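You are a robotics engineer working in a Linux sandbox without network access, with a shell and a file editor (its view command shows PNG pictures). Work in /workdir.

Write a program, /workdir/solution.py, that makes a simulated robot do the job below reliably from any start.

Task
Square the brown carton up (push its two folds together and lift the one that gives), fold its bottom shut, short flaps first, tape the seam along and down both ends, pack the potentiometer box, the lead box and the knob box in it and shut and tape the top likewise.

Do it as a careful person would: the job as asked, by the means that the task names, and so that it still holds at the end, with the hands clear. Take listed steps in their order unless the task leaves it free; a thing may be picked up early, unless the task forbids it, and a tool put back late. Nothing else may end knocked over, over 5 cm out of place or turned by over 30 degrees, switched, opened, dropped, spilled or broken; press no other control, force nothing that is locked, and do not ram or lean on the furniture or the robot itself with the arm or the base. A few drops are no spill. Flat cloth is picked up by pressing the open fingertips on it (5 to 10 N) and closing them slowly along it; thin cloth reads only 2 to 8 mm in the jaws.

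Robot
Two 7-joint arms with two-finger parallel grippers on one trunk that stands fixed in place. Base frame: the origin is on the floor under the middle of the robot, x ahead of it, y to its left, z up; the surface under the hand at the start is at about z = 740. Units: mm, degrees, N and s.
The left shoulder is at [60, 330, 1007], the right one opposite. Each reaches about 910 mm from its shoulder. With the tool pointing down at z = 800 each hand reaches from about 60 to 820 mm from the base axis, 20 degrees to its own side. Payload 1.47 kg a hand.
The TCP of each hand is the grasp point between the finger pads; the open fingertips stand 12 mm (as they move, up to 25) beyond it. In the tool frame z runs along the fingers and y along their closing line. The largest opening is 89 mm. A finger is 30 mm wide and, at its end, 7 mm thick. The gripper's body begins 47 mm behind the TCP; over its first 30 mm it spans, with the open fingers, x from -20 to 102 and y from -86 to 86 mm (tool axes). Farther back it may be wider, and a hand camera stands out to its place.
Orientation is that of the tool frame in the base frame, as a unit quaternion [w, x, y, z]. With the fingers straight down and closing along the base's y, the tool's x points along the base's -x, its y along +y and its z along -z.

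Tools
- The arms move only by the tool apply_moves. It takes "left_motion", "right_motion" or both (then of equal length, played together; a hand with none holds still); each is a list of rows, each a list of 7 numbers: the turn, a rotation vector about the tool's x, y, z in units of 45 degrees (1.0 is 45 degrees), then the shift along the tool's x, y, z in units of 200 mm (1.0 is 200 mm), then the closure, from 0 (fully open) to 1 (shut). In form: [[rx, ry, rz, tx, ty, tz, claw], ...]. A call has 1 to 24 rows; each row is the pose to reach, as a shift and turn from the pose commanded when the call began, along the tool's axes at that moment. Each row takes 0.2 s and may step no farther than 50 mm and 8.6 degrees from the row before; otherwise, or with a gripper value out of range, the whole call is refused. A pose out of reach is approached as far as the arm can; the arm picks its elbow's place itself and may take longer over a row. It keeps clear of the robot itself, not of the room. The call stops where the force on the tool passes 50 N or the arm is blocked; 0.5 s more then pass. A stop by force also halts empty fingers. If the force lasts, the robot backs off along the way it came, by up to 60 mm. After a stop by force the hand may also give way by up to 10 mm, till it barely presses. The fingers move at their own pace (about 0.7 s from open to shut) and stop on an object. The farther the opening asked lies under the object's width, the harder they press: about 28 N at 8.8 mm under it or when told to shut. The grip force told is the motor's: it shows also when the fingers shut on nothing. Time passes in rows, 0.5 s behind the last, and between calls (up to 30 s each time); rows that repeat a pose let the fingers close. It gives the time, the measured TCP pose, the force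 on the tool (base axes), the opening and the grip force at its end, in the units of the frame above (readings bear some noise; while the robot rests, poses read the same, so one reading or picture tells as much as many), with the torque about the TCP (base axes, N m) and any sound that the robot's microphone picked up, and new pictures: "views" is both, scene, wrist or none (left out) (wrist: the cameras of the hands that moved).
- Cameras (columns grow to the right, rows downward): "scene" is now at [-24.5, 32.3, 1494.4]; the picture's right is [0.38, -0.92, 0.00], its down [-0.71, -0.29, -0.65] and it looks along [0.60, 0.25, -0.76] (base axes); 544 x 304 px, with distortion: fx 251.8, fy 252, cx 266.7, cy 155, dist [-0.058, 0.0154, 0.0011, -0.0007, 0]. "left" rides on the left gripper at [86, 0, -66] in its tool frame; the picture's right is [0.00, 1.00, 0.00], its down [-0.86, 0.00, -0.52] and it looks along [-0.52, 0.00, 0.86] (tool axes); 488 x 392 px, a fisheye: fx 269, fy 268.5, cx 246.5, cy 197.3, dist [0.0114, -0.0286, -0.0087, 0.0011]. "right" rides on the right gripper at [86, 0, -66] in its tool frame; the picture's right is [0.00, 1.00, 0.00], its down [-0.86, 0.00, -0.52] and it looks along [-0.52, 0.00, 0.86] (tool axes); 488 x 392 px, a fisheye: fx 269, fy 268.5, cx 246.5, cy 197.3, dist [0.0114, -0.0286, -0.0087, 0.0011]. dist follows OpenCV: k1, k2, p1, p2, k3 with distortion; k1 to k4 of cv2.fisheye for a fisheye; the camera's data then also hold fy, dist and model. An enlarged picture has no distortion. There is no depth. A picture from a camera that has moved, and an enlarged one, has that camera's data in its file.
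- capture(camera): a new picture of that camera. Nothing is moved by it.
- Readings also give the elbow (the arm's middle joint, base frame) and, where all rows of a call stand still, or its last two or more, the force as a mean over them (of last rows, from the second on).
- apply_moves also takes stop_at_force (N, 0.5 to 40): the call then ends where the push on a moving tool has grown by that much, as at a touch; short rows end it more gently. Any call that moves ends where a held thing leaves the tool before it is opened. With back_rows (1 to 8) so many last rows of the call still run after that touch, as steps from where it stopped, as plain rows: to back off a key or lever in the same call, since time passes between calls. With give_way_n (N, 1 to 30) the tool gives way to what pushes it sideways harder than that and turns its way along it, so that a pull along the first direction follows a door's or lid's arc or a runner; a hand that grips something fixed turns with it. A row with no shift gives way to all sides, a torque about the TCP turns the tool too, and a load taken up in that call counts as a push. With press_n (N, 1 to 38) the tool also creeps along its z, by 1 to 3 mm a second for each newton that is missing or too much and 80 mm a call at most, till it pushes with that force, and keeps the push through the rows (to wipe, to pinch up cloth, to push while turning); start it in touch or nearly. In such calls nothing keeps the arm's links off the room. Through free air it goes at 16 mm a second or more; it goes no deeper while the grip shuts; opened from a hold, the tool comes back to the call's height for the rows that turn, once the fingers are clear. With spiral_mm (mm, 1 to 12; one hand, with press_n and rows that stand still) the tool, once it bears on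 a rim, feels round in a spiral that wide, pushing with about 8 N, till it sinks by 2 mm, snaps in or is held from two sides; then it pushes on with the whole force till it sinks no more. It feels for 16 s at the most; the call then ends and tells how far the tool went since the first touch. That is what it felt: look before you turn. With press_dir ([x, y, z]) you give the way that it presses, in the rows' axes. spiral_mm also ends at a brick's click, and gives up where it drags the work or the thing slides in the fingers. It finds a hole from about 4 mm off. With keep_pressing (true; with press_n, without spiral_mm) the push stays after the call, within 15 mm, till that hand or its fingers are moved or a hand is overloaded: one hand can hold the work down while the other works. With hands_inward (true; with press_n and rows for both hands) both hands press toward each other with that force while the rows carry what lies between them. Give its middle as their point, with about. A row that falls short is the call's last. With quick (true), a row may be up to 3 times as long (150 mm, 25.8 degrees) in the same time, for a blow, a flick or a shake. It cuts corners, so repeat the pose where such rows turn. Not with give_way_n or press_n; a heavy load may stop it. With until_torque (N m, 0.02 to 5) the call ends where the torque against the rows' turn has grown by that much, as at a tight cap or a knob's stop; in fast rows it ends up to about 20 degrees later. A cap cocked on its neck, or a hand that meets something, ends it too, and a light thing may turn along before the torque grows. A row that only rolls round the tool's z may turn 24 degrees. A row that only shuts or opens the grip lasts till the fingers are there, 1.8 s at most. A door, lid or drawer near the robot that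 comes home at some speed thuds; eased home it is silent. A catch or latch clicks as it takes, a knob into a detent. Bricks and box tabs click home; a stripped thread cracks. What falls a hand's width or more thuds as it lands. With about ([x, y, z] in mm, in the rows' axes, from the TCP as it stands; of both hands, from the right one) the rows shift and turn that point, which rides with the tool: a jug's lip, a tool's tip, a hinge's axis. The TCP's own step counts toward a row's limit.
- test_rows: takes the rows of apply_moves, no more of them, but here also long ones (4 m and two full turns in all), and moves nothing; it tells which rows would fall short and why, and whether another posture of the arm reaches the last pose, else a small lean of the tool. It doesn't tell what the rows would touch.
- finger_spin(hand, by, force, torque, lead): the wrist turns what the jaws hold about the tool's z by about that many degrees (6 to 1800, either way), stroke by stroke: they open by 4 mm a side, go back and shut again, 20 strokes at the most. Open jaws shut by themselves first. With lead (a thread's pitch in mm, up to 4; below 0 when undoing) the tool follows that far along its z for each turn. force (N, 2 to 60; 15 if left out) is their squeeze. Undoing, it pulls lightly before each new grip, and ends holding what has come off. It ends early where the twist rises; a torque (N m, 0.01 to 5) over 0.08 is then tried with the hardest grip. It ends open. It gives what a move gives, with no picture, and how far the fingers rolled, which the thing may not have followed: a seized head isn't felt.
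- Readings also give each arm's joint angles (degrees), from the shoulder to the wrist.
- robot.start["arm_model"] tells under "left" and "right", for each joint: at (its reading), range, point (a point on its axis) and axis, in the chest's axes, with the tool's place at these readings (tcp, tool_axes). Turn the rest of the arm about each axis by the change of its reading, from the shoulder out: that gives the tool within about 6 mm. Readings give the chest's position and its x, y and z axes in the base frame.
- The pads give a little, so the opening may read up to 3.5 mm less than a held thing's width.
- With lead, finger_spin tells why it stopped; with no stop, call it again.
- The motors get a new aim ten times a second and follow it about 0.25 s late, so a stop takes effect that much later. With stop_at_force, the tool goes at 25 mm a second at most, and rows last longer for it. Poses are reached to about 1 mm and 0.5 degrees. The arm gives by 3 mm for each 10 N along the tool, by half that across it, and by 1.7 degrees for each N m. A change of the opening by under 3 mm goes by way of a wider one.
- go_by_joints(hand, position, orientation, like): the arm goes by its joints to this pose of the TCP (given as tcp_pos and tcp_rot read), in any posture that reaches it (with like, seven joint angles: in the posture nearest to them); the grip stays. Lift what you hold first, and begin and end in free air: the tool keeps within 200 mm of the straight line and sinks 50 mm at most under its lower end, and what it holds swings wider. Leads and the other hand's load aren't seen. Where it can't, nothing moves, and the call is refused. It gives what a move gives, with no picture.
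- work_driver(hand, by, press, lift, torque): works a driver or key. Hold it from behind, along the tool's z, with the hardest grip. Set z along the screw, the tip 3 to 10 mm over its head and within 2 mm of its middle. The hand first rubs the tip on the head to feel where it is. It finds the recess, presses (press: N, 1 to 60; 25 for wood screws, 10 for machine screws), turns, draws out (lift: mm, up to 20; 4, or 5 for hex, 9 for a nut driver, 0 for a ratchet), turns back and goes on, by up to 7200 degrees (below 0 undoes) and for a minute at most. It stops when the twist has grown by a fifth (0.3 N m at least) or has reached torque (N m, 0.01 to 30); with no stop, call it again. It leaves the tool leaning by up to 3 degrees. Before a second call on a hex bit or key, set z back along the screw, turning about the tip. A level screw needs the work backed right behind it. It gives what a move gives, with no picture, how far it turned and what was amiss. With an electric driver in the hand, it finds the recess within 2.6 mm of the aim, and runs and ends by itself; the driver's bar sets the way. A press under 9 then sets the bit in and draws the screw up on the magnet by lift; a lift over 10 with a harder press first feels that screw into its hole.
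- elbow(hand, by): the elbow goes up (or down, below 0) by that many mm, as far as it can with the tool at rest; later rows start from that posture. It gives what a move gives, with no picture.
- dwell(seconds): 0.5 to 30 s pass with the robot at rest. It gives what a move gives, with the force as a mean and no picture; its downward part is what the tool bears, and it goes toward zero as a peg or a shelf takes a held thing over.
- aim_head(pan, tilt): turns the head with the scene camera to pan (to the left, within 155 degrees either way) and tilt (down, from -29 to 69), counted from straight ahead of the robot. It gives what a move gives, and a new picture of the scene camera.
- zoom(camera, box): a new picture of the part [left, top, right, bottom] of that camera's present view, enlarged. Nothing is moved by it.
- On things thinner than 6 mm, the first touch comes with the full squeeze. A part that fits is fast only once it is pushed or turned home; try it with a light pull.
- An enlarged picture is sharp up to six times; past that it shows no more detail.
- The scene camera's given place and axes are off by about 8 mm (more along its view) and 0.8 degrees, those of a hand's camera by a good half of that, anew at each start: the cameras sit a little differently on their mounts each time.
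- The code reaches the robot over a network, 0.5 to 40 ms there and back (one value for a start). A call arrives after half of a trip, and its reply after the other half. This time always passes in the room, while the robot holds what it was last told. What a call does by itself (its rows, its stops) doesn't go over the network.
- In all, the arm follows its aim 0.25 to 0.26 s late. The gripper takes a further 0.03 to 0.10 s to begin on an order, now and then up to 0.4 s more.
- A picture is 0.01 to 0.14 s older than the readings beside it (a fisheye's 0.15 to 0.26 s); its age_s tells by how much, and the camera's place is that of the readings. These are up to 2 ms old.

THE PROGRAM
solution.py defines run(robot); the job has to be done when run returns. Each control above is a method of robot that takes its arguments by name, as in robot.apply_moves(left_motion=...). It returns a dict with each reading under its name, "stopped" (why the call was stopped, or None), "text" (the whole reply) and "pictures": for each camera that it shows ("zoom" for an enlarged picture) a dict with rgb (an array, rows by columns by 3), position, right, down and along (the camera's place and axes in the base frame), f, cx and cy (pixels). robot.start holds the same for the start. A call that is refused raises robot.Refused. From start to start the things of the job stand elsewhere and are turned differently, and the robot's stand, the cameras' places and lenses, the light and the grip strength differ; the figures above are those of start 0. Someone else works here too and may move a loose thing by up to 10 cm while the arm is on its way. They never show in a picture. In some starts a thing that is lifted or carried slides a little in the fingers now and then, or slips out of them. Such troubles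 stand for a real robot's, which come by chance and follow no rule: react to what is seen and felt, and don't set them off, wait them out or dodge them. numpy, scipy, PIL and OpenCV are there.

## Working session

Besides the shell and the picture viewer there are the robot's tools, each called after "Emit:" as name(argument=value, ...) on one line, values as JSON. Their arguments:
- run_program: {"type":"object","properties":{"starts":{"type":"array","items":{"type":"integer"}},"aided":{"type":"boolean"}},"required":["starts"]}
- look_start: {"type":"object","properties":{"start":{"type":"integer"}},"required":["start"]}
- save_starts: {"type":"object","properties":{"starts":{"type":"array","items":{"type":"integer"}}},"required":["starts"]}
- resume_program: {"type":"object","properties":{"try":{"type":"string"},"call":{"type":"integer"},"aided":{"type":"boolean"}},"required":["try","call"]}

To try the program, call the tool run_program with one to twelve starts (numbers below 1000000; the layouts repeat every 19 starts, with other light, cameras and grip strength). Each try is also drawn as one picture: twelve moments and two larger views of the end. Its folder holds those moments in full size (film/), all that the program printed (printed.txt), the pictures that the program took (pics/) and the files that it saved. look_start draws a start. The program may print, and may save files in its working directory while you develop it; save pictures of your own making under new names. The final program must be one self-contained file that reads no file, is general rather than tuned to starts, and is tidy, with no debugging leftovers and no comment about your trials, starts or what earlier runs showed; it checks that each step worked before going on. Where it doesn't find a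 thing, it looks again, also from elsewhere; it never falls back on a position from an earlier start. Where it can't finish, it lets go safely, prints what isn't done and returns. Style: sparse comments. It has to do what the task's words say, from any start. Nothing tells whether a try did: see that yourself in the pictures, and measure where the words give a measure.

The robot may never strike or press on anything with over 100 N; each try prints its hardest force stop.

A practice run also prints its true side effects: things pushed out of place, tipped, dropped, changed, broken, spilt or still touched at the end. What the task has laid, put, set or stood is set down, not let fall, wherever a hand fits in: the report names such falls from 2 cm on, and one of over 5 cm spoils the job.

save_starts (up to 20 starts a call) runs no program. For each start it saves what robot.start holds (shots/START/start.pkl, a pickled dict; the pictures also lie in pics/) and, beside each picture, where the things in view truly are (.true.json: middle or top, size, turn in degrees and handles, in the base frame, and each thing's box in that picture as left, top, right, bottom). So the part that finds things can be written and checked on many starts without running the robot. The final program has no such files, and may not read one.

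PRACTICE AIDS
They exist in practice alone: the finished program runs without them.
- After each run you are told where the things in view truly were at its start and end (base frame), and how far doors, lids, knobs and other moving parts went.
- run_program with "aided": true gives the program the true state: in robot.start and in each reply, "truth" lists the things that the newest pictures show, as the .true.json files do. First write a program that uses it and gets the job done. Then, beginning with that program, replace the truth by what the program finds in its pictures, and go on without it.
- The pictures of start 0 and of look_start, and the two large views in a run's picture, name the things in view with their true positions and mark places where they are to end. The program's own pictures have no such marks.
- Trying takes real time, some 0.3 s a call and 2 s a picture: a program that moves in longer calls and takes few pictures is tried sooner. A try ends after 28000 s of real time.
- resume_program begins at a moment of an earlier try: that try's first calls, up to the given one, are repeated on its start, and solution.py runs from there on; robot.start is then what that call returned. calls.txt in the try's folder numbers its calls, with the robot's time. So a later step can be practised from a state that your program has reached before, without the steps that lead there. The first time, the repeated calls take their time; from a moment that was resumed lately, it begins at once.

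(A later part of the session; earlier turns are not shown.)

```bash
cd /workdir; cat dev/kin.py dev/eyes.py
```

```text
class Chain:
    """One arm's kinematics in the base frame."""

    def __init__(self, start, h):
        m = start["arm_model"][h]
        o, C = np.array(start["chest position"], float), np.array(start["chest axes"], float).T
        self.side = SIDE[h]
        self.at = np.array(m["at"], float)
        self.lo, self.hi = np.array(m["range"], float).T
        self.point = np.array(m["point"]) @ C.T + o
        self.axis = np.array([unit(C @ a) for a in np.array(m["axis"], float)])
        self.tcp = C @ np.array(m["tcp"]) + o
        self.axes = Rot.from_matrix(C @ np.array(m["tool_axes"]).T).as_matrix()

    def forward(self, q):
        R, t = np.eye(3), np.zeros(3)
        points, axes = [], []
        turns = Rot.from_rotvec(self.axis * np.radians(q - self.at)[:, None]).as_matrix()
        for p, a, Q in zip(self.point, self.axis, turns):
            points.append(R @ p + t)
            axes.append(R @ a)
            t = R @ (p - Q @ p) + t
            R = R @ Q
        return R @ self.tcp + t, R @ self.axes, np.array(points), np.array(axes)

    def inverse(self, p, R, q, rounds=40, free=np.ones(7)):
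        """The least change of the free joints that reaches the pose, and by how much it misses."""
        q = np.array(q, float)
        for left in range(rounds, -1, -1):
            p1, R1, points, axes = self.forward(q)
            e = np.r_[(p - p1) / 300, np.radians(rotvec(R @ R1.T))]
            if np.linalg.norm(e) < 2e-3 or not left:
                break
            J = np.r_[np.cross(axes, p1 - points).T / 300, axes.T] * free
            dq = np.degrees(J.T @ np.linalg.solve(J @ J.T + 3e-4 * np.eye(6), e))
            q = np.clip(q + dq * min(1, 15 / (np.abs(dq).max() + 1e-9)), self.lo + 1, self.hi - 1)
        return q, 300 * np.linalg.norm(e)

    def posture(self, p, R, first, wrist=80, second=None):
        """The posture for a pose with the first joint (or else the second) at that angle and the wrist bent that way, and its miss."""
        out = p - self.point[0]
        bearing = math.degrees(math.atan2(-self.side * out[1], out[0]))
        roll = wrapped(math.degrees(math.atan2(self.side * R[1, 0], R[0, 0])) + bearing)
        seed = [first, second or 20, bearing - first, 140 - wrist / 3, 0, wrist, roll]
        return self.inverse(p, R, seed, free=np.arange(7) != (1 if second else 0))

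    def strain(self, q, wall):
        """How near a posture is to the joints' ends, to a straight wrist, to the mast and to the wall on the left."""
        _, _, points, axes = self.forward(q)
        elbow, wrist = points[3], points[4]
        leftmost = max(elbow[1] + 100 * abs(axes[3, 1]) + 55, wrist[1] + 80)
        mast = min(np.hypot(*(elbow + (wrist - elbow) * t)[:2]) for t in (0, 0.3, 0.6, 1))
        return (4 * max(leftmost - wall, 0) + 2 * max(150 - mast, 0) + 6 * max(q[3] - 162, 0) + 0.25 * max(1230 - elbow[2], 0) + 0.3 * max(230 - self.side * elbow[1], 0)
                + 4 * max(12 - np.minimum(q - self.lo, self.hi - q).min(), 0) + max(25 - abs(q[5]), 0) + 6 * max(16 - q[1], 0) * (self.side > 0))

    def plan(self, poses, wrist=80):
        """The cost and the posture for the first pose from which the arm follows the others best."""
        wall = max(WALL, max(p[1] for p, *_ in poses) + 75)
        best = np.inf, None
        for first, second in [(a, None) for a in range(20 if self.side > 0 else -40, 161, 10)] + [(120, a) for a in range(15, 66, 5)]:
            start, miss = self.posture(*poses[0][:2], first, wrist, second)
            if miss > 2 or self.side > 0 and start[1] < 3:
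                continue
            q, worst, travel = start, 0.0, 0.0
            for p, R, _ in poses:
                new, miss = self.inverse(p, R, q, 4)
                worst = max(worst, self.strain(new, wall) + 20 * miss + 2 * max(np.abs(new - q).max() - 20, 0))
                travel, q = travel + 0.03 * np.linalg.norm(new - q), new
                if worst + travel > best[0]:
                    break
            else:
                best = worst + travel, start
        return best


REACHES = (24, 16, 10, 6, 4, 3, 3)
SURE = {"brown": 0.45, "gun": 0.45, "red": 0.6, "blue": 0.55, "yellow": 0.55}
BOXES = {"potentiometer box": "blue", "lead box": "red", "knob box": "yellow"}


class Eyes:
    def __init__(self, arms):
        self.arms = arms
        self.error = {camera: np.zeros(6) for camera in ("scene", *HANDS)}
        self.table, self.whole = {}, {}

    def prepare(self, camera, pic):
        tint = chroma(pic["rgb"])
        if camera not in self.table:
            ys = {"scene": np.r_[-480:-240:10, 240:480:10], "left": np.r_[230:520:10], "right": np.r_[-480:-230:10]}
            patch = plan_view(pic, tint, lattice(np.r_[420:690:10], ys[camera], TABLE))
            self.table[camera] = np.median(patch.reshape(-1, 3), 0)
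        return {**remount(pic, self.error[camera]), "tint": tint - self.table[camera]}

    def look(self, camera="scene"):
        self.whole[camera] = self.prepare(camera, self.arms.call("capture", camera=camera)["pictures"][camera])
        return self.whole[camera]

    def close_up(self, solids, margin, camera="scene"):
        """An enlarged picture that holds the solids, with about margin (mm) round them."""
        whole = self.whole[camera] if camera == "scene" else self.look(camera)
        points = np.vstack(solids)
        uv = project(whole, np.vstack([points + margin * d for d in (X, Y, -X, -Y)]))
        size = np.array(whole["rgb"].shape[1::-1])
        half = size * np.clip((np.ptp(uv, axis=0) / size).max(), 0.17, 0.98) / 2
        middle = np.clip((uv.min(0) + uv.max(0)) / 2, half, size - half)
        box = [int(v) for v in np.r_[middle - half, middle + half]]
        return self.prepare(camera, self.arms.call("zoom", camera=camera, box=box)["pictures"]["zoom"])

    def tips(self, h):
        return finger_tips(*self.arms.pose(h), self.arms.width(h))

    def calibrate(self, camera, views):
        """Finds how the camera sits on its mount from (picture, fingertips) pairs."""
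        masks = [colour(pic, "dark") for pic, _ in views]
        start, spread = np.zeros(6), np.array([0.8, 0.8, 0.8, 8, 8, 12]) * (1 if camera == "scene" else 0.55)
        if camera == "scene":
            shift = np.median([best_shift(mask, [project(pic, s) for s in tips], 70) / pic["f"]
                               for mask, (pic, tips) in zip(masks, views)], 0)
            start[:2] = np.degrees([shift[1], -shift[0]])
        error, share = fit(masks, lambda e: [[project(remount(pic, e), s) for s in tips] for pic, tips in views],
                           np.zeros(6), spread, (20, 14, 10, 6, 4, 3, 3), start)
        if share > 0.35:
            self.error[camera] = self.error[camera] + error
        return share > 0.35

    def match(self, pic, hue, model, guess, spread):
        return fit([colour(pic, hue)], lambda v: [[project(pic, s) for s in placed(model, v)]], guess, spread, REACHES)

    def measure(self, hue, model, guess, spread=(), camera="scene"):
        pic = self.close_up(placed(model, guess), 30, camera)
        return self.match(pic, hue, model, guess, np.r_[60, 60, 30, spread])

    def find(self, hue, model, guess, spread=(), turns=range(-40, 41, 10), known=True, cameras=("scene", *HANDS)):
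        """The values (x, y, yaw and the model's own) of a thing on the table, or None."""
        guess = np.array(guess, float)
        for camera in cameras:
            if known and camera == cameras[0]:
                values, share = self.measure(hue, model, guess, spread, camera)
                if share > SURE[hue] + 0.1:
                    return values
            for values in likely_places(self.look(camera), hue, model, guess, turns):
                start = values
                values, share = self.measure(hue, model, start, spread, camera)
                if share > 0.15 and np.abs(values - start)[:2].max() > 12:
                    values, share = self.measure(hue, model, values, spread, camera)
                if share > SURE[hue]:
                    return values
        return None


def likely_places(pic, hue, model, guess, turns):
    """The three places on the table where the colour fills the model's outline best."""
    eye, level = pic["position"], TABLE + np.mean([s[:, 2].mean() for s in model(*guess[3:])])
    grid = lattice(np.r_[150:960:5], np.r_[-650:700:5], level)
    plan = plan_view(pic, colour(pic, hue), grid)
    scores = []
    for t in turns:
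        inner = np.zeros((121, 121), np.uint8)
        for s in placed(model, np.r_[guess[:2], guess[2] + t, guess[3:]]):
            shadow = (eye + (s - eye) * (level - eye[2]) / np.minimum(s[:, 2:] - eye[2], -1))[:, :2] - guess[:2]
            cv2.fillConvexPoly(inner, cv2.convexHull(np.round(shadow[:, ::-1] / 5 + 60).astype(np.int32)), 1)
        band = cv2.dilate(inner, np.ones((7, 7))) - inner
        scores.append(cv2.filter2D(plan, -1, inner / max(inner.sum(), 1) - band / max(band.sum(), 1), borderType=cv2.BORDER_CONSTANT))
    scores = np.array(scores)
    for _ in range(3):
        k, i, j = np.unravel_index(scores.argmax(), scores.shape)
        if scores[k, i, j] < 0.2:
            return
        yield np.r_[grid[i, j, :2], guess[2] + turns[k], guess[3:]]
        scores[:, max(i - 10, 0):i + 11, max(j - 10, 0):j + 11] = 0


def best_shift(mask, shapes, reach):
    """The shift in pixels that lays the shapes' outline best on the mask's edge."""
    i, j, t, n = outline(shapes)
    corners = np.vstack(shapes)
    points = ((1 - t) * corners[i] + t * corners[j])[::2]
    shifts = lattice(np.r_[-reach:reach:3], np.r_[-reach:reach:3], 0)[..., :2].reshape(-1, 1, 2)
    score = sum(side * sample(mask, points - 4 * side * n[::2] + shifts).mean(1) for side in (1, -1))
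    return shifts[score.argmax(), 0]


class Room:
    """How far each place on the table is from anything but the carton."""

    def __init__(self, pic):
        self.grid = lattice(np.r_[100:1000:4], np.r_[-640:640:4], TABLE)
        a, b, light = np.moveaxis(plan_view(pic, pic["tint"], self.grid), 2, 0)
        free = ((a > -0.06) & (a < 0.22) & (b > -0.085) & (b < 0.26) & (light > -1.3)).astype(np.uint8)
        free = cv2.morphologyEx(free, cv2.MORPH_CLOSE, np.ones((3, 3)))
        self.gap = 4 * (cv2.distanceTransform(free, cv2.DIST_L2, 5) - cv2.distanceTransform(1 - free, cv2.DIST_L2, 5))

    def crowding(self, points, poses, margin):
        """For each pose (x, y, yaw), how deep the points come within margin of other things."""
        c, s = np.cos(np.radians(poses[:, 2:])), np.sin(np.radians(poses[:, 2:]))
        x = poses[:, :1] + c * points[:, 0] - s * points[:, 1] - self.grid[0, 0, 0]
        y = poses[:, 1:2] + s * points[:, 0] + c * points[:, 1] - self.grid[0, 0, 1]
        return np.maximum(margin - sample(self.gap, np.dstack([y, x]) / 4).min(1), 0)

    def work_place(self):
        needs = np.vstack([patch(-135, 135, -140, 140), patch(135, 180, -40, 40)])
        poses = lattice(np.r_[490:526:5], np.r_[25:46:5], 0).reshape(-1, 3)
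        cost = self.crowding(needs, poses, 5) * 4 + self.crowding(patch(-60, 60, -140, 140), poses, 55) * 0.7
        return poses[(cost + np.hypot(poses[:, 0] - 515, poses[:, 1] - 35)).argmin(), :2]

    def squaring_pose(self, now, place):
        """Where to slide the flat carton so that the fingers fit in beside both of its folds."""
        card = patch(-127, 127, -183, 183)
        fingers = np.vstack([patch(-42, 42, 190, 226), patch(-42, 42, -226, -190)])
        slides = lattice(np.r_[-120:121:10], np.r_[-80:81:8], 0).reshape(-1, 3)
        poses = np.vstack([now + slides - [0, 0, now[2] * share] for share in (0, 0.25, 0.5, 0.75, 1)] + [now])
        swept = np.max([self.crowding(card, now + (poses - now) * t, 0) for t in (0.25, 0.5, 0.75)], 0)
        cost = (6 * self.crowding(fingers, poses, 8) + 2 * self.crowding(card, poses, 6) + 3 * swept
                + 0.3 * self.crowding(fingers, poses, 35) + np.maximum(abs(poses[:, 2]) - 10, 0) * 2
                + np.maximum(abs(poses[:, 0] - place[0] + 25) - 55, 0) + np.linalg.norm(poses - now, axis=1) * 0.08)
        return poses[cost.argmin()] if cost.min() < cost[-1] - 12 else now


def patch(x0, x1, y0, y1):
    return lattice(np.linspace(x0, x1, 2 + int(x1 - x0) // 16), np.linspace(y0, y1, 2 + int(y1 - y0) // 16), 0).reshape(-1, 3)
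```

```bash
cd /workdir; cat dev/job.py
```

```text
def side_grip(point, n, d, width=60, lean=26):
    """Pose that lays the edges of both fingertips on a wall with outward normal n, coming along d."""
    R = tool(math.cos(math.radians(lean)) * d - math.sin(math.radians(lean)) * n, n)
    return point - R @ [-15, 0, tip(width)], R, closure(width)


def leaning(side, out, along=np.zeros(3)):
    """Fingers down with the camera towards side, the hand leaning that way by out degrees."""
    return tool(-Z - math.tan(math.radians(out)) * side - along, side)


def on_flap(hinge, n, angle, r, R, off=0.0):
    """Pose of a shut hand whose tip bears, from the side n, on a flap that is folded away by angle."""
    a = math.radians(angle)
    e, m = math.cos(a) * Z - math.sin(a) * n, math.sin(a) * Z + math.cos(a) * n
    return hinge + r * e + (off + 1.75 + np.abs(m @ R) @ [15, 7, 0]) * m - tip(0) * R[:, 2], R, 1.0


def long_flap(angle, splay=None, up=0.0):
    """Both hands on the long flaps; with splay, clear of flaps that stand out by that angle."""
    off = 0.0 if splay is None else 76 * math.sin(math.radians(splay)) + 18
    up += 0.0 if splay is None else 76 * math.cos(math.radians(splay)) - 86
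    return {h: on_flap(77 * s * Y + (51 + up) * Z, s * Y, angle, np.interp(angle, [0, 60, 90], [68, 52, 46]), leaning(s * Y, 27), off)
            for h, s in SIDE.items()}


def on_tips(point, R, width):
    """Pose with the middle between the fingertips over point and their lowest edge at its height."""
    return point + (np.abs(R[2]) @ [15, width / 2 + 7, 0]) * Z - tip(width) * R[:, 2], R, closure(width)


def rolling_at(roller, phi):
    """The gun's frame with its roller there and its handle raised by phi from pointing at the robot."""
    axes = turn(Y, phi) @ np.column_stack([X, Z, -Y])
    return roller - axes @ ROLLER, axes


def give(phi):
    """How far the held gun's roller yields to a force, in mm a newton."""
    axes = rolling_at(ROLLER, phi)[1]
    return axes @ np.diag([0.4, 2.2, 0]) @ axes.T


def moved(waypoint, by):
    return (waypoint[0] + by, *waypoint[1:])


def both(*poses):
    return {h: [pose[h] for pose in poses] for h in HANDS}


def alike(a, b, within):
    return np.abs(np.subtract(a, b)[:3] * [1, 1, 2]).max() < within


OUTWARD = {h: tool(-Z, s * Y) for h, s in SIDE.items()}
READY = {h: np.array([450, 270 * s, 1220.0]) for h, s in SIDE.items()}
ON_FLAPS, ON_END, ON_BOTTOM = 126.0, 113.7, 53.0
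HAND = np.vstack([block((77, 108), (-13, 13), (-66,)), block((-15, 15), (-84, 84), (-60,)), block((-54,), (-15, 15), (-100,))])
BOX_GRIP = np.array([-12, 0, 42.0]), leaning(X, -10)
ROLLER, BLADE = np.array([141.8, -51.5, 29]), np.array([129.3, -24.8, 29])
# the gun's frame in the hand's: held aslant, its handle's end bears on the gripper and can't sink
GRIP = leaning(X, -48).T @ [55, 17, -29] + 6 * Z, leaning(X, -48).T
ON_SHOW = rolling_at(np.array([500, -230, 900]), 80)
GUN_WAY = [(np.array([470, -330, 850.0]), tool(X - 0.7 * Z, X)), (np.array([470, -330, 1080.0]), tool(-Z, X)),
           (np.array([500, -300, 1080.0]), tool(-Z, -Y))]


class Job:
    def __init__(self, robot):
        self.arms = Arms(robot)
        self.eyes = Eyes(self.arms)
        self.carton = self.shape = self.place = self.gun = self.held = None
        self.skew = 0.0

    def stand_back(self, *hands):
        A = self.arms
        hands = [h for h in hands or HANDS if np.linalg.norm(A.pos(h) - READY[h]) > 20]
        if hands:
            A.move(**{h: [(*overhead(A.cmd[h]), 0.0)] for h in hands})
        for h in hands[::-1]:
            A.jump_upright(h, READY[h], OUTWARD[h], 135 if h == "left" else 15)

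    def see(self, what, hue, model, guess, spread=(), **kw):
        values = self.eyes.find(hue, model, guess, spread, **kw)
        if values is None:
            raise Failed(f"the {what} can't be seen as expected")
        note(self, what, values)
        return values

    def see_carton(self, model, angles=(), spread=(), **kw):
        """Measures the carton's place and the model's angles, and gives these."""
        values = self.see("carton", "brown", model, np.r_[self.carton, angles], spread, **kw)
        self.carton, self.shape = values[:3], model(*values[3:])
        return values[3:]

    def see_standing(self, middle, flaps=(0, 0, 0, 0), spread=5):
        """Measures the standing carton, and gives its upper flaps' angles."""
        self.skew, *flaps = self.see_carton(standing_model(middle), [self.skew, *flaps], np.r_[3, np.ones(4) * spread])
        return np.array(flaps)

    def unmoved(self, hue, model, pose, cameras):
        for camera in cameras:
            values, share = self.eyes.measure(hue, model, pose, camera=camera)
            note(self, "unmoved? %s %.2f" % (camera, share), values - pose)
            if share > 0.25 and alike(values, pose, 6 if camera == "scene" else 10):
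                return True
        return False

    def approach(self, paths, height=0.0):
        """Takes the hands to the second waypoints of paths by the carton, anew if it is moved meanwhile; gives its frame."""
        A, steady = self.arms, False
        for _ in range(4):
            before, F = self.carton, frame_at(self.carton, height)
            for h, path in paths.items():
                A.prepare(h, from_above([framed(F, w) for w in path]))
            A.hover(frame=F, **{h: path[:2] for h, path in paths.items()})
            if steady or self.unmoved("brown", lambda: self.shape, before, ("scene", *paths)):
                return F
            A.move(frame=F, **{h: path[:1] for h, path in paths.items()})
            self.stand_back(*paths)
            self.see_carton(lambda: self.shape)
            steady = alike(before, self.carton, 5)
        raise Failed("the carton doesn't stay in its place")

    def survey(self):
        A, E = self.arms, self.eyes
        A.jump_upright("right", READY["right"], OUTWARD["right"], 15)
        # the left elbow swings over with the hand well inward, clear of the wall
        for first in (-45, 135):
            A.jump_upright("left", np.array([420, 90, 1150.0]), OUTWARD["left"], first)
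        self.stand_back()
        A.call("aim_head", pan=0, tilt=52)
        for camera in ("scene", *HANDS):
            E.look(camera)
        for shift in (0, 50, -40):
            spots = {"left": ([440, 130, 890], [400, 75, 1000]), "right": ([420, -250, 880], [380, -75, 1000])}
            shown = {h: [(p + shift * X, tool([0.3, -s, -0.9], [0.7, s, 0]), 0.0) for p in spots[h]] for h, s in SIDE.items()}
            for h in HANDS:
                A.prepare(h, from_above(shown[h]))
            views = []
            for k in range(2):
                A.move(**{h: [shown[h][k]] * 3 for h in HANDS})
                views += [(E.close_up(E.tips(h), 40), E.tips(h)) for h in HANDS]
            A.move(**{h: [(np.array([500, 190 * s, 980.0]), OUTWARD[h])] * 3 for h, s in SIDE.items()})
            for h in HANDS:
                E.calibrate(h, [(E.look(h), E.tips(h))])
            self.stand_back()
            if E.calibrate("scene", views):
                break
        else:
            raise Failed("the head's camera doesn't show the fingers")
        note(self, "cameras", np.r_[E.error["scene"], E.error["left"], E.error["right"]])
        self.carton = (480, 0, 0)
        self.see_carton(flat_model, turns=range(-80, 91, 5), known=False)
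        self.gun = self.see("tape gun", "gun", gun_model, (520, -350, 0), turns=range(-180, 180, 10), known=False)
        self.place = Room(E.look()).work_place()
        note(self, "place", self.place)

    def make_room(self):
        """Slides the flat carton under the fingertips till there is room beside its folds."""
        A = self.arms
        for _ in range(2):
            goal = Room(self.eyes.look()).squaring_pose(self.carton, self.place)
            if np.allclose(goal, self.carton):
                return
            note(self, "slide to", goal)

            def over(height):
                return {h: on_tips([0, 125 * s, 11 + height], OUTWARD[h], 60) for h, s in SIDE.items()}
            F = self.approach(both(over(125), over(45)))
            A.move(frame=F, **both(over(5)), mm=12)
            depth = -1.5
            while depth < 9 and min(A.force(h)[2] for h in HANDS) < 5:
                depth += 1.5
                A.move(frame=F, **both(*[over(-depth)] * 3))
            state(self, "pressed")
            way = [frame_at(self.carton + (goal - self.carton) * t) for t in np.linspace(0, 1, 6)]
            A.move(**{h: [framed(step, w) for step in way] for h, w in over(-depth).items()}, mm=10, deg=2.5)
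            state(self, "slid")
            A.shift(40 * Z, *HANDS)
            self.stand_back()
            self.carton = goal
            self.see_carton(flat_model)

    def pop_open(self):
        """Pushes the folds together and lifts the right one, which gives."""
        A = self.arms
        corner, claw = np.array([-15, 0, tip(70)]), closure(70)

        def left(y, z, lean=4):
            R = turn(X, -lean) @ OUTWARD["left"]
            return np.array([0, y, z]) - R @ corner, R, claw

        def right(point):
            R = turn(X, -6) @ OUTWARD["right"]
            return point - R @ corner, R, claw
        F = self.approach({"left": [left(193, 160), left(193, 75), left(189, 9, 14), left(197, 100, 14)], "right": [right([0, -193, z]) for z in (160, 75, 0)]})
        A.hover(frame=F, left=[left(193, 15)], right=[right([0, -193, 13.5])], mm=15, stop_at_force=12)
        A.move(frame=F, left=[left(193, 3), left(189, 3)], right=[right([0, -193, 1.5]), right([0, -173, 1.5])], mm=4)
        state(self, "pushed")
        A.move(frame=F, right=[right([0, y, z]) for y, z in ((-173, 21.5), (-149, 21.5), (-169, 31.5))], mm=4)
        state(self, "popped")
        hinge = np.array([0, -32, -6])
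        angles = np.linspace(20, 75, 12)
        A.move(frame=F, right=[right(hinge + 144 * rise(a)) for a in angles],
               left=[left(189, np.interp(a, [20, 75], [3, 9]), np.interp(a, [20, 75], [4, 14])) for a in angles])
        state(self, "75")
        A.move(frame=F, right=[right(hinge + 150 * rise(a)) for a in (65, 55, 45, 40)] + [right(hinge + 150 * rise(40) + [0, -30, 40])])
        A.move(frame=F, left=[left(197, 12, 14), left(197, 100, 14)])
        self.carton = np.r_[framed(F, ([0, 77, 0],))[0][:2], self.carton[2]]

    def overfold(self, start, seconds):
        """Hooks the upper right fold and holds the walls well past square, since they spring back."""
        A = self.arms
        H, slide = turn(X, 15) @ tool(-Z, X), 80 if start < 45 else 0

        def slid(a):
            return -slide * ramp(a, 42, 86) * Y

        def hook(a, down, y=0.0):
            return np.array([0, y - 109, 3 - down]) + 150 * rise(a) + slid(a) - H @ [0, 30, tip(60)], H, closure(60)

        def stop(a, off=0.0, up=0.0):
            R = turn(X, -np.interp(a, [50, 88], [14, 25])) @ OUTWARD["left"]
            return np.array([0, 112 + off, np.interp(a, [50, 88], [9, 26]) + up]) + slid(a) - R @ [-15, 0, tip(70)], R, closure(70)
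        if start < 70:
            F = self.approach({"left": [stop(20, 8, 140), stop(20, 8, 40), stop(20), stop(88), stop(88, 120, 220)],
                               "right": [hook(start, -140, -16), hook(start, -45, -16), hook(88, 8), hook(134, 19)]})
            A.move(frame=F, left=[stop(20, 8), stop(20, 2)], right=[hook(start, 9, -14)], mm=10)
            angles = np.linspace(start, 88, 16)
            A.move(frame=F, left=[stop(a) for a in angles], right=[hook(a, 8, np.interp(a, [30, 60], [9, 3])) for a in angles])
            state(self, "88")
            A.move(frame=F, right=[hook(88, 17)], mm=3)
            A.move(frame=F, left=[stop(88, 25, 40), stop(88, 120, 220)])
            self.stand_back("left")
        else:
            F = self.approach({"right": [hook(start, -120, -12), hook(start, -30, -12), hook(134, 19)]})
            A.move(frame=F, right=[hook(start, 6, -10), hook(start, 8), hook(88, 17)], mm=5)
        state(self, "press")
        A.play(frame=F, right=[hook(a, 19) for a in np.linspace(90, 134, 12)], stop_at_force=25)
        A.call("dwell", seconds=seconds)
        state(self, "peak")
        A.move(frame=F, right=[hook(a, 12) for a in np.linspace(130, 91, 8)] + [hook(91, 12), hook(91, -40)], mm=12)
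        self.carton = np.r_[framed(F, (slid(90),))[0][:2], self.carton[2]]

    def square(self):
        angle = 0.0
        for _ in range(6):
            if angle < 12:
                self.make_room()
                self.pop_open()
                expected = 25
            else:
                self.overfold(angle, 20 if angle < 80 else 10)
                expected = 88
            self.stand_back()
            angle, = self.see_carton(tube_model, [expected], [25])
            if abs(angle - 90.5) < 4:
                return
            if angle < 12:
                self.carton = np.r_[framed(frame_at(self.carton), ([0, -74, 0],))[0][:2], self.carton[2]]
                self.see_carton(flat_model)
        raise Failed("the carton doesn't stay square")

    def carry(self, height, n, half, d, path):
        """Squeezes the carton at that height between the walls that face n (in its frame), and takes it
        through the (grip's middle, turn) waypoints that path gives for its frame onto the table."""
        A = self.arms

        def grips(gap, at=np.zeros(3), Q=np.eye(3)):
            return {h: side_grip(at + Q @ n * s * (half + gap), Q @ n * s, Q @ d) for h, s in SIDE.items()}

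        def squeeze():
            return (A.force("left") - A.force("right")) @ F[1] @ n / 2

        def away(at, Q):
            return grips(40, at + 45 * Z - 45 * Q @ d, Q)
        F = frame_at(self.carton, height)
        ahead = [(F[1].T @ (at - F[0]), F[1].T @ Q) for at, Q in path(*F)]
        F = self.approach(both(grips(45, 100 * Z), grips(24), *[grips(0, *w) for w in ahead], away(*ahead[-1])), height)
        gap = 0.0
        A.move(frame=F, **both(*[grips(gap)] * 3), mm=5)
        while squeeze() < 8.5:
            gap -= np.clip((10.5 - squeeze()) / 2.2, 1, 4)
            if gap < -14:
                raise Failed("the carton isn't between the hands")
            A.move(frame=F, **both(*[grips(gap)] * 3))
        state(self, "squeezed %.1f" % gap)
        *way, (at, Q) = path(*F)
        A.move(**both(*[grips(gap, *w) for w in way], grips(gap, at + 10 * Z, Q)), mm=20)
        state(self, "carried")
        A.play(**both(grips(gap, at - 7 * Z, Q)), mm=1.5, stop_at_force=3)
        state(self, "set %.1f" % (A.pos("left")[2] - grips(gap, at, Q)["left"][0][2]))
        A.move(**both(grips(4, at, Q), grips(22, at, Q)), mm=6)
        A.move(**both(away(at, Q)))
        self.stand_back()

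    def tip_over(self, half, heights, x):
        """Turns the carton a quarter turn, its near side up; heights are its middle's before, between and after."""
        end = np.array([x, 20, TABLE + heights[2]])

        def path(start, axes):
            yaw, way = rotvec(axes)[2], [(start + 20 * Z, axes)]
            for t in np.linspace(0, 1, 13)[1:]:
                at = start + (end - start) * t
                at[2] = max(at[2] + 20, TABLE + np.interp(t, [0, 0.25, 0.8, 1], np.repeat(heights, [1, 2, 1])))
                way.append((at, turn(Z, yaw * (1 - t)) @ turn(Y, 90 * t)))
            return way + [(end, way[-1][1])]
        self.carry(heights[0], Y, half, turn(Y, -35) @ -Z, path)
        self.carton = np.r_[end[:2], 0]

    def straighten(self, middle):
        """Turns the standing carton till its seam points at the robot, and sets it on the work place."""
        for _ in range(5):
            self.carton[2] = wrapped(self.carton[2], 180)
            self.see_standing(middle)
            yaw = self.carton[2]
            if abs(yaw) < 4 and np.abs(self.carton[:2] - self.place).max() < 12:
                return
            n, half, by, place = Y, 78.7, -yaw, self.place
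            if abs(yaw) > 52:
                n, half, by, place = np.sign(yaw) * X, 113.7, np.sign(yaw) * 43 - yaw, (490, 15)
            end = np.r_[place, TABLE + middle + 10]

            def path(start, axes):
                way = [(start + (end - start) * t + 12 * Z, turn(Z, by * t) @ axes) for t in np.linspace(0, 1, 7)]
                return way + [(end, way[-1][1])]
            self.carry(middle + 10, n, half, -Z, path)
            self.carton = np.r_[place, yaw + by]
        raise Failed("the carton doesn't stand straight")

    def stand_up(self):
        self.tip_over(113.7, (78.7, 163, ON_FLAPS), 475)
        self.carton[2] = 90
        self.straighten(ON_FLAPS)

    def turn_over(self):
        self.tip_over(78.7, (ON_FLAPS, 182, ON_END), 490)
        self.see_carton(lying_model)
        self.tip_over(78.7, (ON_END, 138, ON_BOTTOM + 8), 495)
        self.straighten(ON_BOTTOM)
```

```bash
cd /workdir; cat dev/job2.py dev/job3.py
```

```text
    def fold_short(self, middle, splay, deepest):
        """Bends the short upper flaps in by deepest; they spring back to little over half of that."""
        A = self.arms

        def at(a, off=0.0, up=0.0):
            lean = np.interp(a, [110, 160], [0.1, 0.03])
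            return {h: on_flap(112 * s * X + (47 + up) * Z, s * X, a, np.interp(a, [0, 90], [64, 53]),
                               tool((0.12 + lean - lean * s) * X - 0.12 * s * Y - Z, s * X), off) for h, s in SIDE.items()}
        clear = {h: moved(w, 60 * SIDE[h] * Y + 20 * Z) for h, w in at(0, 0, 45).items()}
        F = self.approach(both(at(0, 18, 45), at(0, 18, 28), at(90), at(deepest), clear), middle)
        A.move(frame=F, **both(at(0, 15), *[at(a) for a in np.arange(0, 111, 10)]), stop_at_force=20)
        A.play(frame=F, **both(*[at(a) for a in np.linspace(112, deepest, 9)]), stop_at_force=10)
        state(self, "short"); snap(self)
        A.call("dwell", seconds=3)
        A.move(frame=F, **both(*[at(a) for a in np.linspace(deepest - 10, 0.5 * deepest, 7)], at(0.5 * deepest, 0, 30), at(0, 0, 45), clear))
        self.stand_back()
        self.see_standing(middle, (90, 90, -splay, -splay))

    def tuck(self, middle, splay):
        """Holds the short flaps down while the right long flap goes over them, since it would jam on their edges."""
        A = self.arms

        def hold(z):
            return on_tips([0, 36, z], leaning(Y, 6), 89)
        start = [long_flap(0, splay, up)["right"] for up in (65, 42, 0)]
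        F = self.approach({"left": [hold(190), hold(140), hold(43)], "right": [*start, long_flap(90)["right"]]}, middle)
        A.move(frame=F, left=[hold(85), hold(43)], right=start[2:], mm=15, stop_at_force=20)
        state(self, "held"); snap(self)
        A.move(frame=F, right=[long_flap(a)["right"] for a in np.linspace(0, 90, 13)], stop_at_force=15)
        state(self, "tucked"); snap(self)
        A.move(frame=F, left=[hold(70), hold(190)], mm=30)
        A.move(frame=F, right=[long_flap(a)["right"] for a in (80, 70, 60, 50, 40)] + start[:1])
        self.stand_back()
        self.see_standing(middle, (90, 90, -splay, 45), (1, 1, 5, 10))

    def fold_long(self, middle, splay):
        """Folds the long flaps from both sides at once, and gives the angle that they spring back to."""
        A = self.arms
        start = [long_flap(0, splay, up) for up in (65, 42, 0)]
        F = self.approach(both(*start, long_flap(90), long_flap(0, 15, 65)), middle)
        A.move(frame=F, **both(start[2], *[long_flap(a) for a in np.linspace(0, 90, 13)]), stop_at_force=12)
        A.move(frame=F, **both(*[long_flap(92)] * 3))
        state(self, "long"); snap(self)
        A.move(frame=F, **both(*[long_flap(a) for a in (80, 70, 60, 50, 40)], long_flap(0, 15, 65)))
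        self.stand_back()
        angle = self.see_standing(middle, (90, 90, 47, 47), (1, 1, 15, 15))[2:].min()
        if not 35 < angle < 95:
            raise Failed("the flaps aren't folded")
        return angle

    def hand_for(self, gun):
        """The right hand's pose that puts the held gun at a frame."""
        R = gun[1] @ self.held[1].T
        return gun[0] - R @ self.held[0], R

    def pick_gun(self):
        A = self.arms
        for _ in range(4):
            self.stand_back()
            self.gun = self.see("tape gun", "gun", gun_model, self.gun, turns=range(-180, 180, 10))
            self.held = GRIP
            p, R = self.hand_for(frame_at(self.gun))
            A.prepare("right", [(p + 120 * Z, R), (p, R), (p + 70 * Z, R), *GUN_WAY, self.hand_for(ON_SHOW)], wrist=-50)
            A.hover(right=[(p + 45 * Z, R, closure(60))])
            if not self.unmoved("gun", gun_model, self.gun, ("right", "scene")):
                A.shift(100 * Z, "right")
                continue
            A.move(right=[(p, R)], mm=5, stop_at_force=10)
            A.move(right=[(p, R, 1.0)] * 2)
            state(self, "gripped")
            if abs(A.width("right") - 22) < 4:
                A.move(right=[(p + 30 * Z,)], mm=10, holding=True)
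                A.move(right=[(p + 70 * Z,), *GUN_WAY], mm=30, deg=6, holding=True)
                return
            A.move(right=[(p, R, closure(60))] * 2 + [(p + 130 * Z,)])
        raise Failed("the tape gun can't be gripped")

    def check_grip(self):
        """Measures how the gun has slid and turned between the pads."""
        A, E = self.arms, self.eyes
        self.held = GRIP
        A.hover(right=[self.hand_for(ON_SHOW)] * 3, mm=30, deg=6, holding=True)

        def held(v):
            return turn(Y, v[2]) @ GRIP[0] + GRIP[1] @ [v[0], 0, v[1]], turn(Y, v[2]) @ GRIP[1]

        def solids(v):
            origin, axes = framed(A.pose("right"), held(v))[:2]
            return [s @ axes.T + origin for s in gun_model()]
        pic = E.close_up(solids([0, 0, 0]), 40)
        values, share = fit([colour(pic, "gun")], lambda v: [[project(pic, s) for s in solids(v)]], np.zeros(3), [10, 3, 4], REACHES)
        note_grip(self, pic, solids(values), values, share, held(values))
        if share < 0.2:
            raise Failed("the tape gun can't be seen in the hand")
        self.held = held(values)

    def put_gun(self):
        A = self.arms
        p, R = self.hand_for(frame_at(self.gun))
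        A.hover(right=[*GUN_WAY[::-1], (p + 70 * Z, R), (p + 25 * Z,)], mm=30, deg=6, holding=True)
        A.play(right=[(p - 6 * Z, R)], mm=3, stop_at_force=4, holding=True)
        state(self, "gun down %.1f" % (A.pos("right") - p)[2])
        p = A.cmd["right"][0]
        A.move(right=[(p, R, closure(60))] * 3 + [(p + 40 * Z,), (p + 150 * Z,)], mm=20)
        self.held = None
        A.jump_upright("right", READY["right"], OUTWARD["right"], 15)
        self.gun = self.see("tape gun", "gun", gun_model, self.gun)

    def tape(self, middle, rest):
        """Rolls the tape up the far wall, along the seam and down the near wall; the long flaps rest at that angle."""
        A = self.arms
        self.pick_gun()
        self.check_grip()
        lean, upright = leaning(X, -35), tool(-Z, X)

        def hold(a, press=0.0):
            return on_tips([-60, 0, 53 + 54 * math.cos(math.radians(a)) - press], lean, min(154 - 108 * math.sin(math.radians(a)), 89))

        def back(x, y, z):
            return np.array([x + 15, y, z + tip(89)]), upright, 0.0
        aside = [moved(hold(90), [-15, 0, 40]), moved(hold(90), [-15, 150, 90])]
        behind = [back(60, 170, 150), back(122, 120, 110), back(122, 0, 90), back(122, 0, 10)]
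        F = self.approach({"left": [moved(hold(rest), 90 * Z), moved(hold(rest), 30 * Z), hold(90), *aside]}, middle)
        A.move(frame=F, left=[moved(hold(rest), 10 * Z), *[hold(a) for a in np.linspace(rest, 90, 6)], hold(90, 5)], mm=8, stop_at_force=25)
        state(self, "held"); snap(self)
        offset = np.zeros(3)

        def roller(x, z, facing, push, phi):
            """The hand's pose that makes the roller push on the point x, z of a face with that normal."""
            n = turn(Y, -facing) @ X
            return self.hand_for(rolling_at([x, 0, z] + 12 * n - push * give(phi) @ n + offset, phi))

        def roll(*stations):
            for *passed, (x, z, facing, push, phi) in stations:
                n = turn(Y, -facing) @ X
                for _ in range(4):
                    way = [roller(*s) for s in passed] + [roller(x, z, facing, push, phi)] * 2
                    A.move(frame=F, right=way, mm=5, deg=3, holding=True, stop_at_force=20)
                    felt, passed = (A.force("right") - free) @ F[1] @ n, []
                    offset[:] += np.clip(0.8 * (felt - push) * (n @ give(phi) @ n), -4, 4) * n
                    note_roll(self, x, z, facing, felt, offset, free)
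                    if felt > push - 1.7:
                        break
                else:
                    raise Failed("the roller doesn't meet the carton")
        coming = [moved(roller(90, 90, 0, 0, 72), -120 * Y), roller(126, 75, 0, 0, 76), roller(126, 25, 0, 0, 86), roller(126, -8, 0, 0, 88)]
        ahead = [roller(110, 53, 90, 6, 85), roller(-85, 53, 90, 6, 42), roller(-114, 45, 180, 4, 42), roller(-114, -8, 180, 4, 42), roller(-125, -8, 180, 0, 60), roller(-135, 100, 180, 0, 60)]
        shown = A.joints("right")
        A.prepare("right", [self.hand_for(ON_SHOW), *[framed(F, w) for w in coming + ahead], self.hand_for(ON_SHOW)])
        A.hover(frame=F, right=coming[:2], mm=30, deg=6, holding=True)
        A.hover(frame=F, right=coming[2:], mm=15, deg=4, holding=True)
        A.call("dwell", seconds=1)
        free, A.heard = A.force("right"), ""
        roll([(113.7, -8, 0, 3, 88)], [(113.7, -8, 0, 5, 88)], *[[(113.7, z, 0, 5, 88)] for z in (5, 25, 42)],
             [(113.7, 48.8, 0, 5, 88), (113.7, 48.8, 30, 5, 87), (110, 52.8, 60, 5, 86), (110, 52.8, 90, 6, 85), (100, 52.8, 90, 6, 84)],
             *[[(x, 52.8, 90, 7, 82)] for x in (85, 60, 35)])
        if "rip" not in A.heard:
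            raise Failed("no tape comes off the roll")
        A.move(frame=F, left=aside)
        self.stand_back("left")
        roll(*[[(x, 52.8, 90, 6, phi)] for x, phi in ((10, 74), (-15, 64), (-40, 54), (-65, 46), (-85, 42))])
        A.prepare("left", from_above([framed(F, w) for w in behind]))
        A.hover(frame=F, left=behind[:3])
        A.move(frame=F, left=[behind[3], back(114, 0, 10)], mm=10)
        state(self, "backed"); snap(self)
        offset[0] = 1.5
        roll([(-100, 52.8, 90, 4.5, 42)],
             [(-110, 52.8, 90, 4, 42), (-110, 52.8, 120, 4, 42), (-113.7, 48.8, 150, 4, 42), (-113.7, 48.8, 180, 4, 42), (-113.7, 42, 180, 4.5, 42)],
             *[[(-113.7, z, 180, 4.5, 42)] for z in (28, 10, -8)])
        self.save("cut%d" % middle)
        self.cut(F, roller, back, shown)

    def cut(self, F, roller, back, shown):
        A = self.arms
        A.heard = ""
        for phi in range(46, 67, 4):
            blade = (rolling_at(np.zeros(3), phi)[1] @ (BLADE - ROLLER))[0]
            A.move(frame=F, right=[roller(-113.7 - max(blade - 12, 0), -8, 180, 4, phi)] * 2, mm=4, deg=3, holding=True, stop_at_force=10)
            state(self, "tilt %d %s" % (phi, A.heard))
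            if "snap" in A.heard:
                break
        A.move(frame=F, right=[roller(-128, -8, 180, 0, 58), roller(-135, 100, 180, 0, 60)], mm=10, holding=True)
        state(self, "away " + A.heard)
        if "snap" not in A.heard:
            raise Failed("the tape isn't cut")
        A.move(frame=F, left=[back(122, 0, 10), back(122, 0, 90), back(80, 190, 150)])
        self.stand_back("left")
        A.move(right=[self.hand_for(ON_SHOW)], mm=30, deg=6, holding=True)
        A.jump("right", *self.hand_for(ON_SHOW), shown)
        self.put_gun()

    def splay(self):
        """Bends the long top flaps outward, so that the hand fits in."""
        A = self.arms

        def spread(a, off=0.0, up=0.0):
            return {h: on_flap(77 * s * Y + (51 + up) * Z, -s * Y, a, np.interp(a, [0, 70], [62, 52]), leaning(s * Y, 27), off)
                    for h, s in SIDE.items()}
        F = self.approach(both(spread(0, -50, 110), spread(0, 14, 50), spread(75), spread(35, 0, 90)), ON_BOTTOM)
        A.move(frame=F, **both(spread(0, 14), *[spread(a) for a in np.linspace(0, 75, 11)]), stop_at_force=20)
        state(self, "splayed"); snap(self)
        A.call("dwell", seconds=12)
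        A.move(frame=F, **both(*[spread(a) for a in (65, 55, 45, 35)], spread(35, 0, 90)))
        self.stand_back()
        angle = -self.see_standing(ON_BOTTOM, (0, 0, -45, -45), (5, 5, 15, 15))[2:].max()
        if angle < 30:
            raise Failed("the top flaps don't stay open")
        return angle

    def box_way(self, box):
        """The best of the grips on a box, and the way round that it goes into the carton."""
        A, options = self.arms, []
        inward = unit(np.r_[A.chain["left"].point[0][:2] - box[:2], 0])
        for flip in (0, 180):
            B = frame_at(box + [0, 0, flip])
            for lean in (0, 5, 10, 15):
                tilt = turn(B[1][:, 0], -lean * np.sign(inward @ B[1][:, 1]))
                p, R, _ = framed((B[0] + 25 * Z, tilt @ B[1]), moved(BOX_GRIP, -25 * Z))
                hand = HAND @ R.T + p
                near = np.abs((hand - frame_at(self.carton)[0]) @ frame_at(self.carton)[1])[:, :2] - [115, 140]
                crowding = max(hand[:, 1].max() - max(WALL, box[1] + 70), 0) + max(15 - near.max(1).min(), 0)
                for yaw in (90, -90):
                    inside = framed(frame_at(self.carton + [0, 0, yaw]), BOX_GRIP)
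                    way = [(p + 190 * Z, R), (p, R), (p + 210 * Z, R), moved(inside, 215 * Z), inside]
                    options.append((A.plan("left", from_above(way))[0] + 2 * crowding + 4 * lean, way[:2], yaw))
                if min(option[0] for option in options[-2:]) < 40 + 2 * crowding:
                    break
        _, (above, grip), yaw = min(options, key=lambda option: option[0])
        return above, grip, yaw

    def pack(self, name, x, floor):
        """Lays a box across the carton, x from its middle and with its underside floor over the table."""
        A, hue = self.arms, BOXES[name]
        for _ in range(5):
            self.stand_back()
            box = self.see(name, hue, box_model, (500, 300, 0), turns=range(-90, 90, 10), known=False)
            above, grip, yaw = self.box_way(box)

            def inside(x, up):
                return framed(frame_at(self.carton), framed(([x, 0, floor + up], turn(Z, yaw)), BOX_GRIP))
            A.prepare("left", from_above([above, grip, moved(grip, 210 * Z), inside(0, 215 - floor), inside(x, 0)]))
            A.hover(left=[(*above, closure(80)), moved(grip, 60 * Z)])
            if not self.unmoved(hue, box_model, box, ("left", "scene")):
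                A.move(left=[above])
                continue
            A.move(left=[moved(grip, 30 * Z)], mm=15)
            A.move(left=[grip], mm=5, stop_at_force=10)
            A.move(left=[(*grip, 1.0)] * 2)
            state(self, "gripped")
            if abs(A.width("left") - 51) > 4:
                A.move(left=[(*grip, closure(80))] * 2 + [above])
                continue
            A.move(left=[moved(grip, 30 * Z)], mm=10, holding=True)
            A.hover(left=[moved(grip, 210 * Z), inside(0.55 * x, 215 - floor)], mm=30, holding=True)
            self.unmoved("brown", lambda: self.shape, self.carton, ("scene", "left"))
            A.move(left=[inside(0.55 * x, 35), inside(x, 30), inside(x, 10)], mm=8, stop_at_force=10, holding=True)
            state(self, "in")
            A.play(left=[inside(x, -8)], mm=2, stop_at_force=3, holding=True)
            state(self, "down %.1f" % (A.pos("left") - inside(x, 0)[0])[2])
            p = A.cmd["left"][0]
            A.move(left=[(p, None, closure(59))] * 3 + [inside(x, 26), inside(0.55 * x, 40), inside(0.55 * x, 190 - floor)], mm=15)
            self.stand_back()
            self.see_carton(lambda: self.shape)
            return
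        raise Failed(f"the {name} can't be gripped")

    def fill(self):
        for name, x, floor in zip(BOXES, (35, -35, 0), (7, 7, 47)):
            self.pack(name, x, floor)
```

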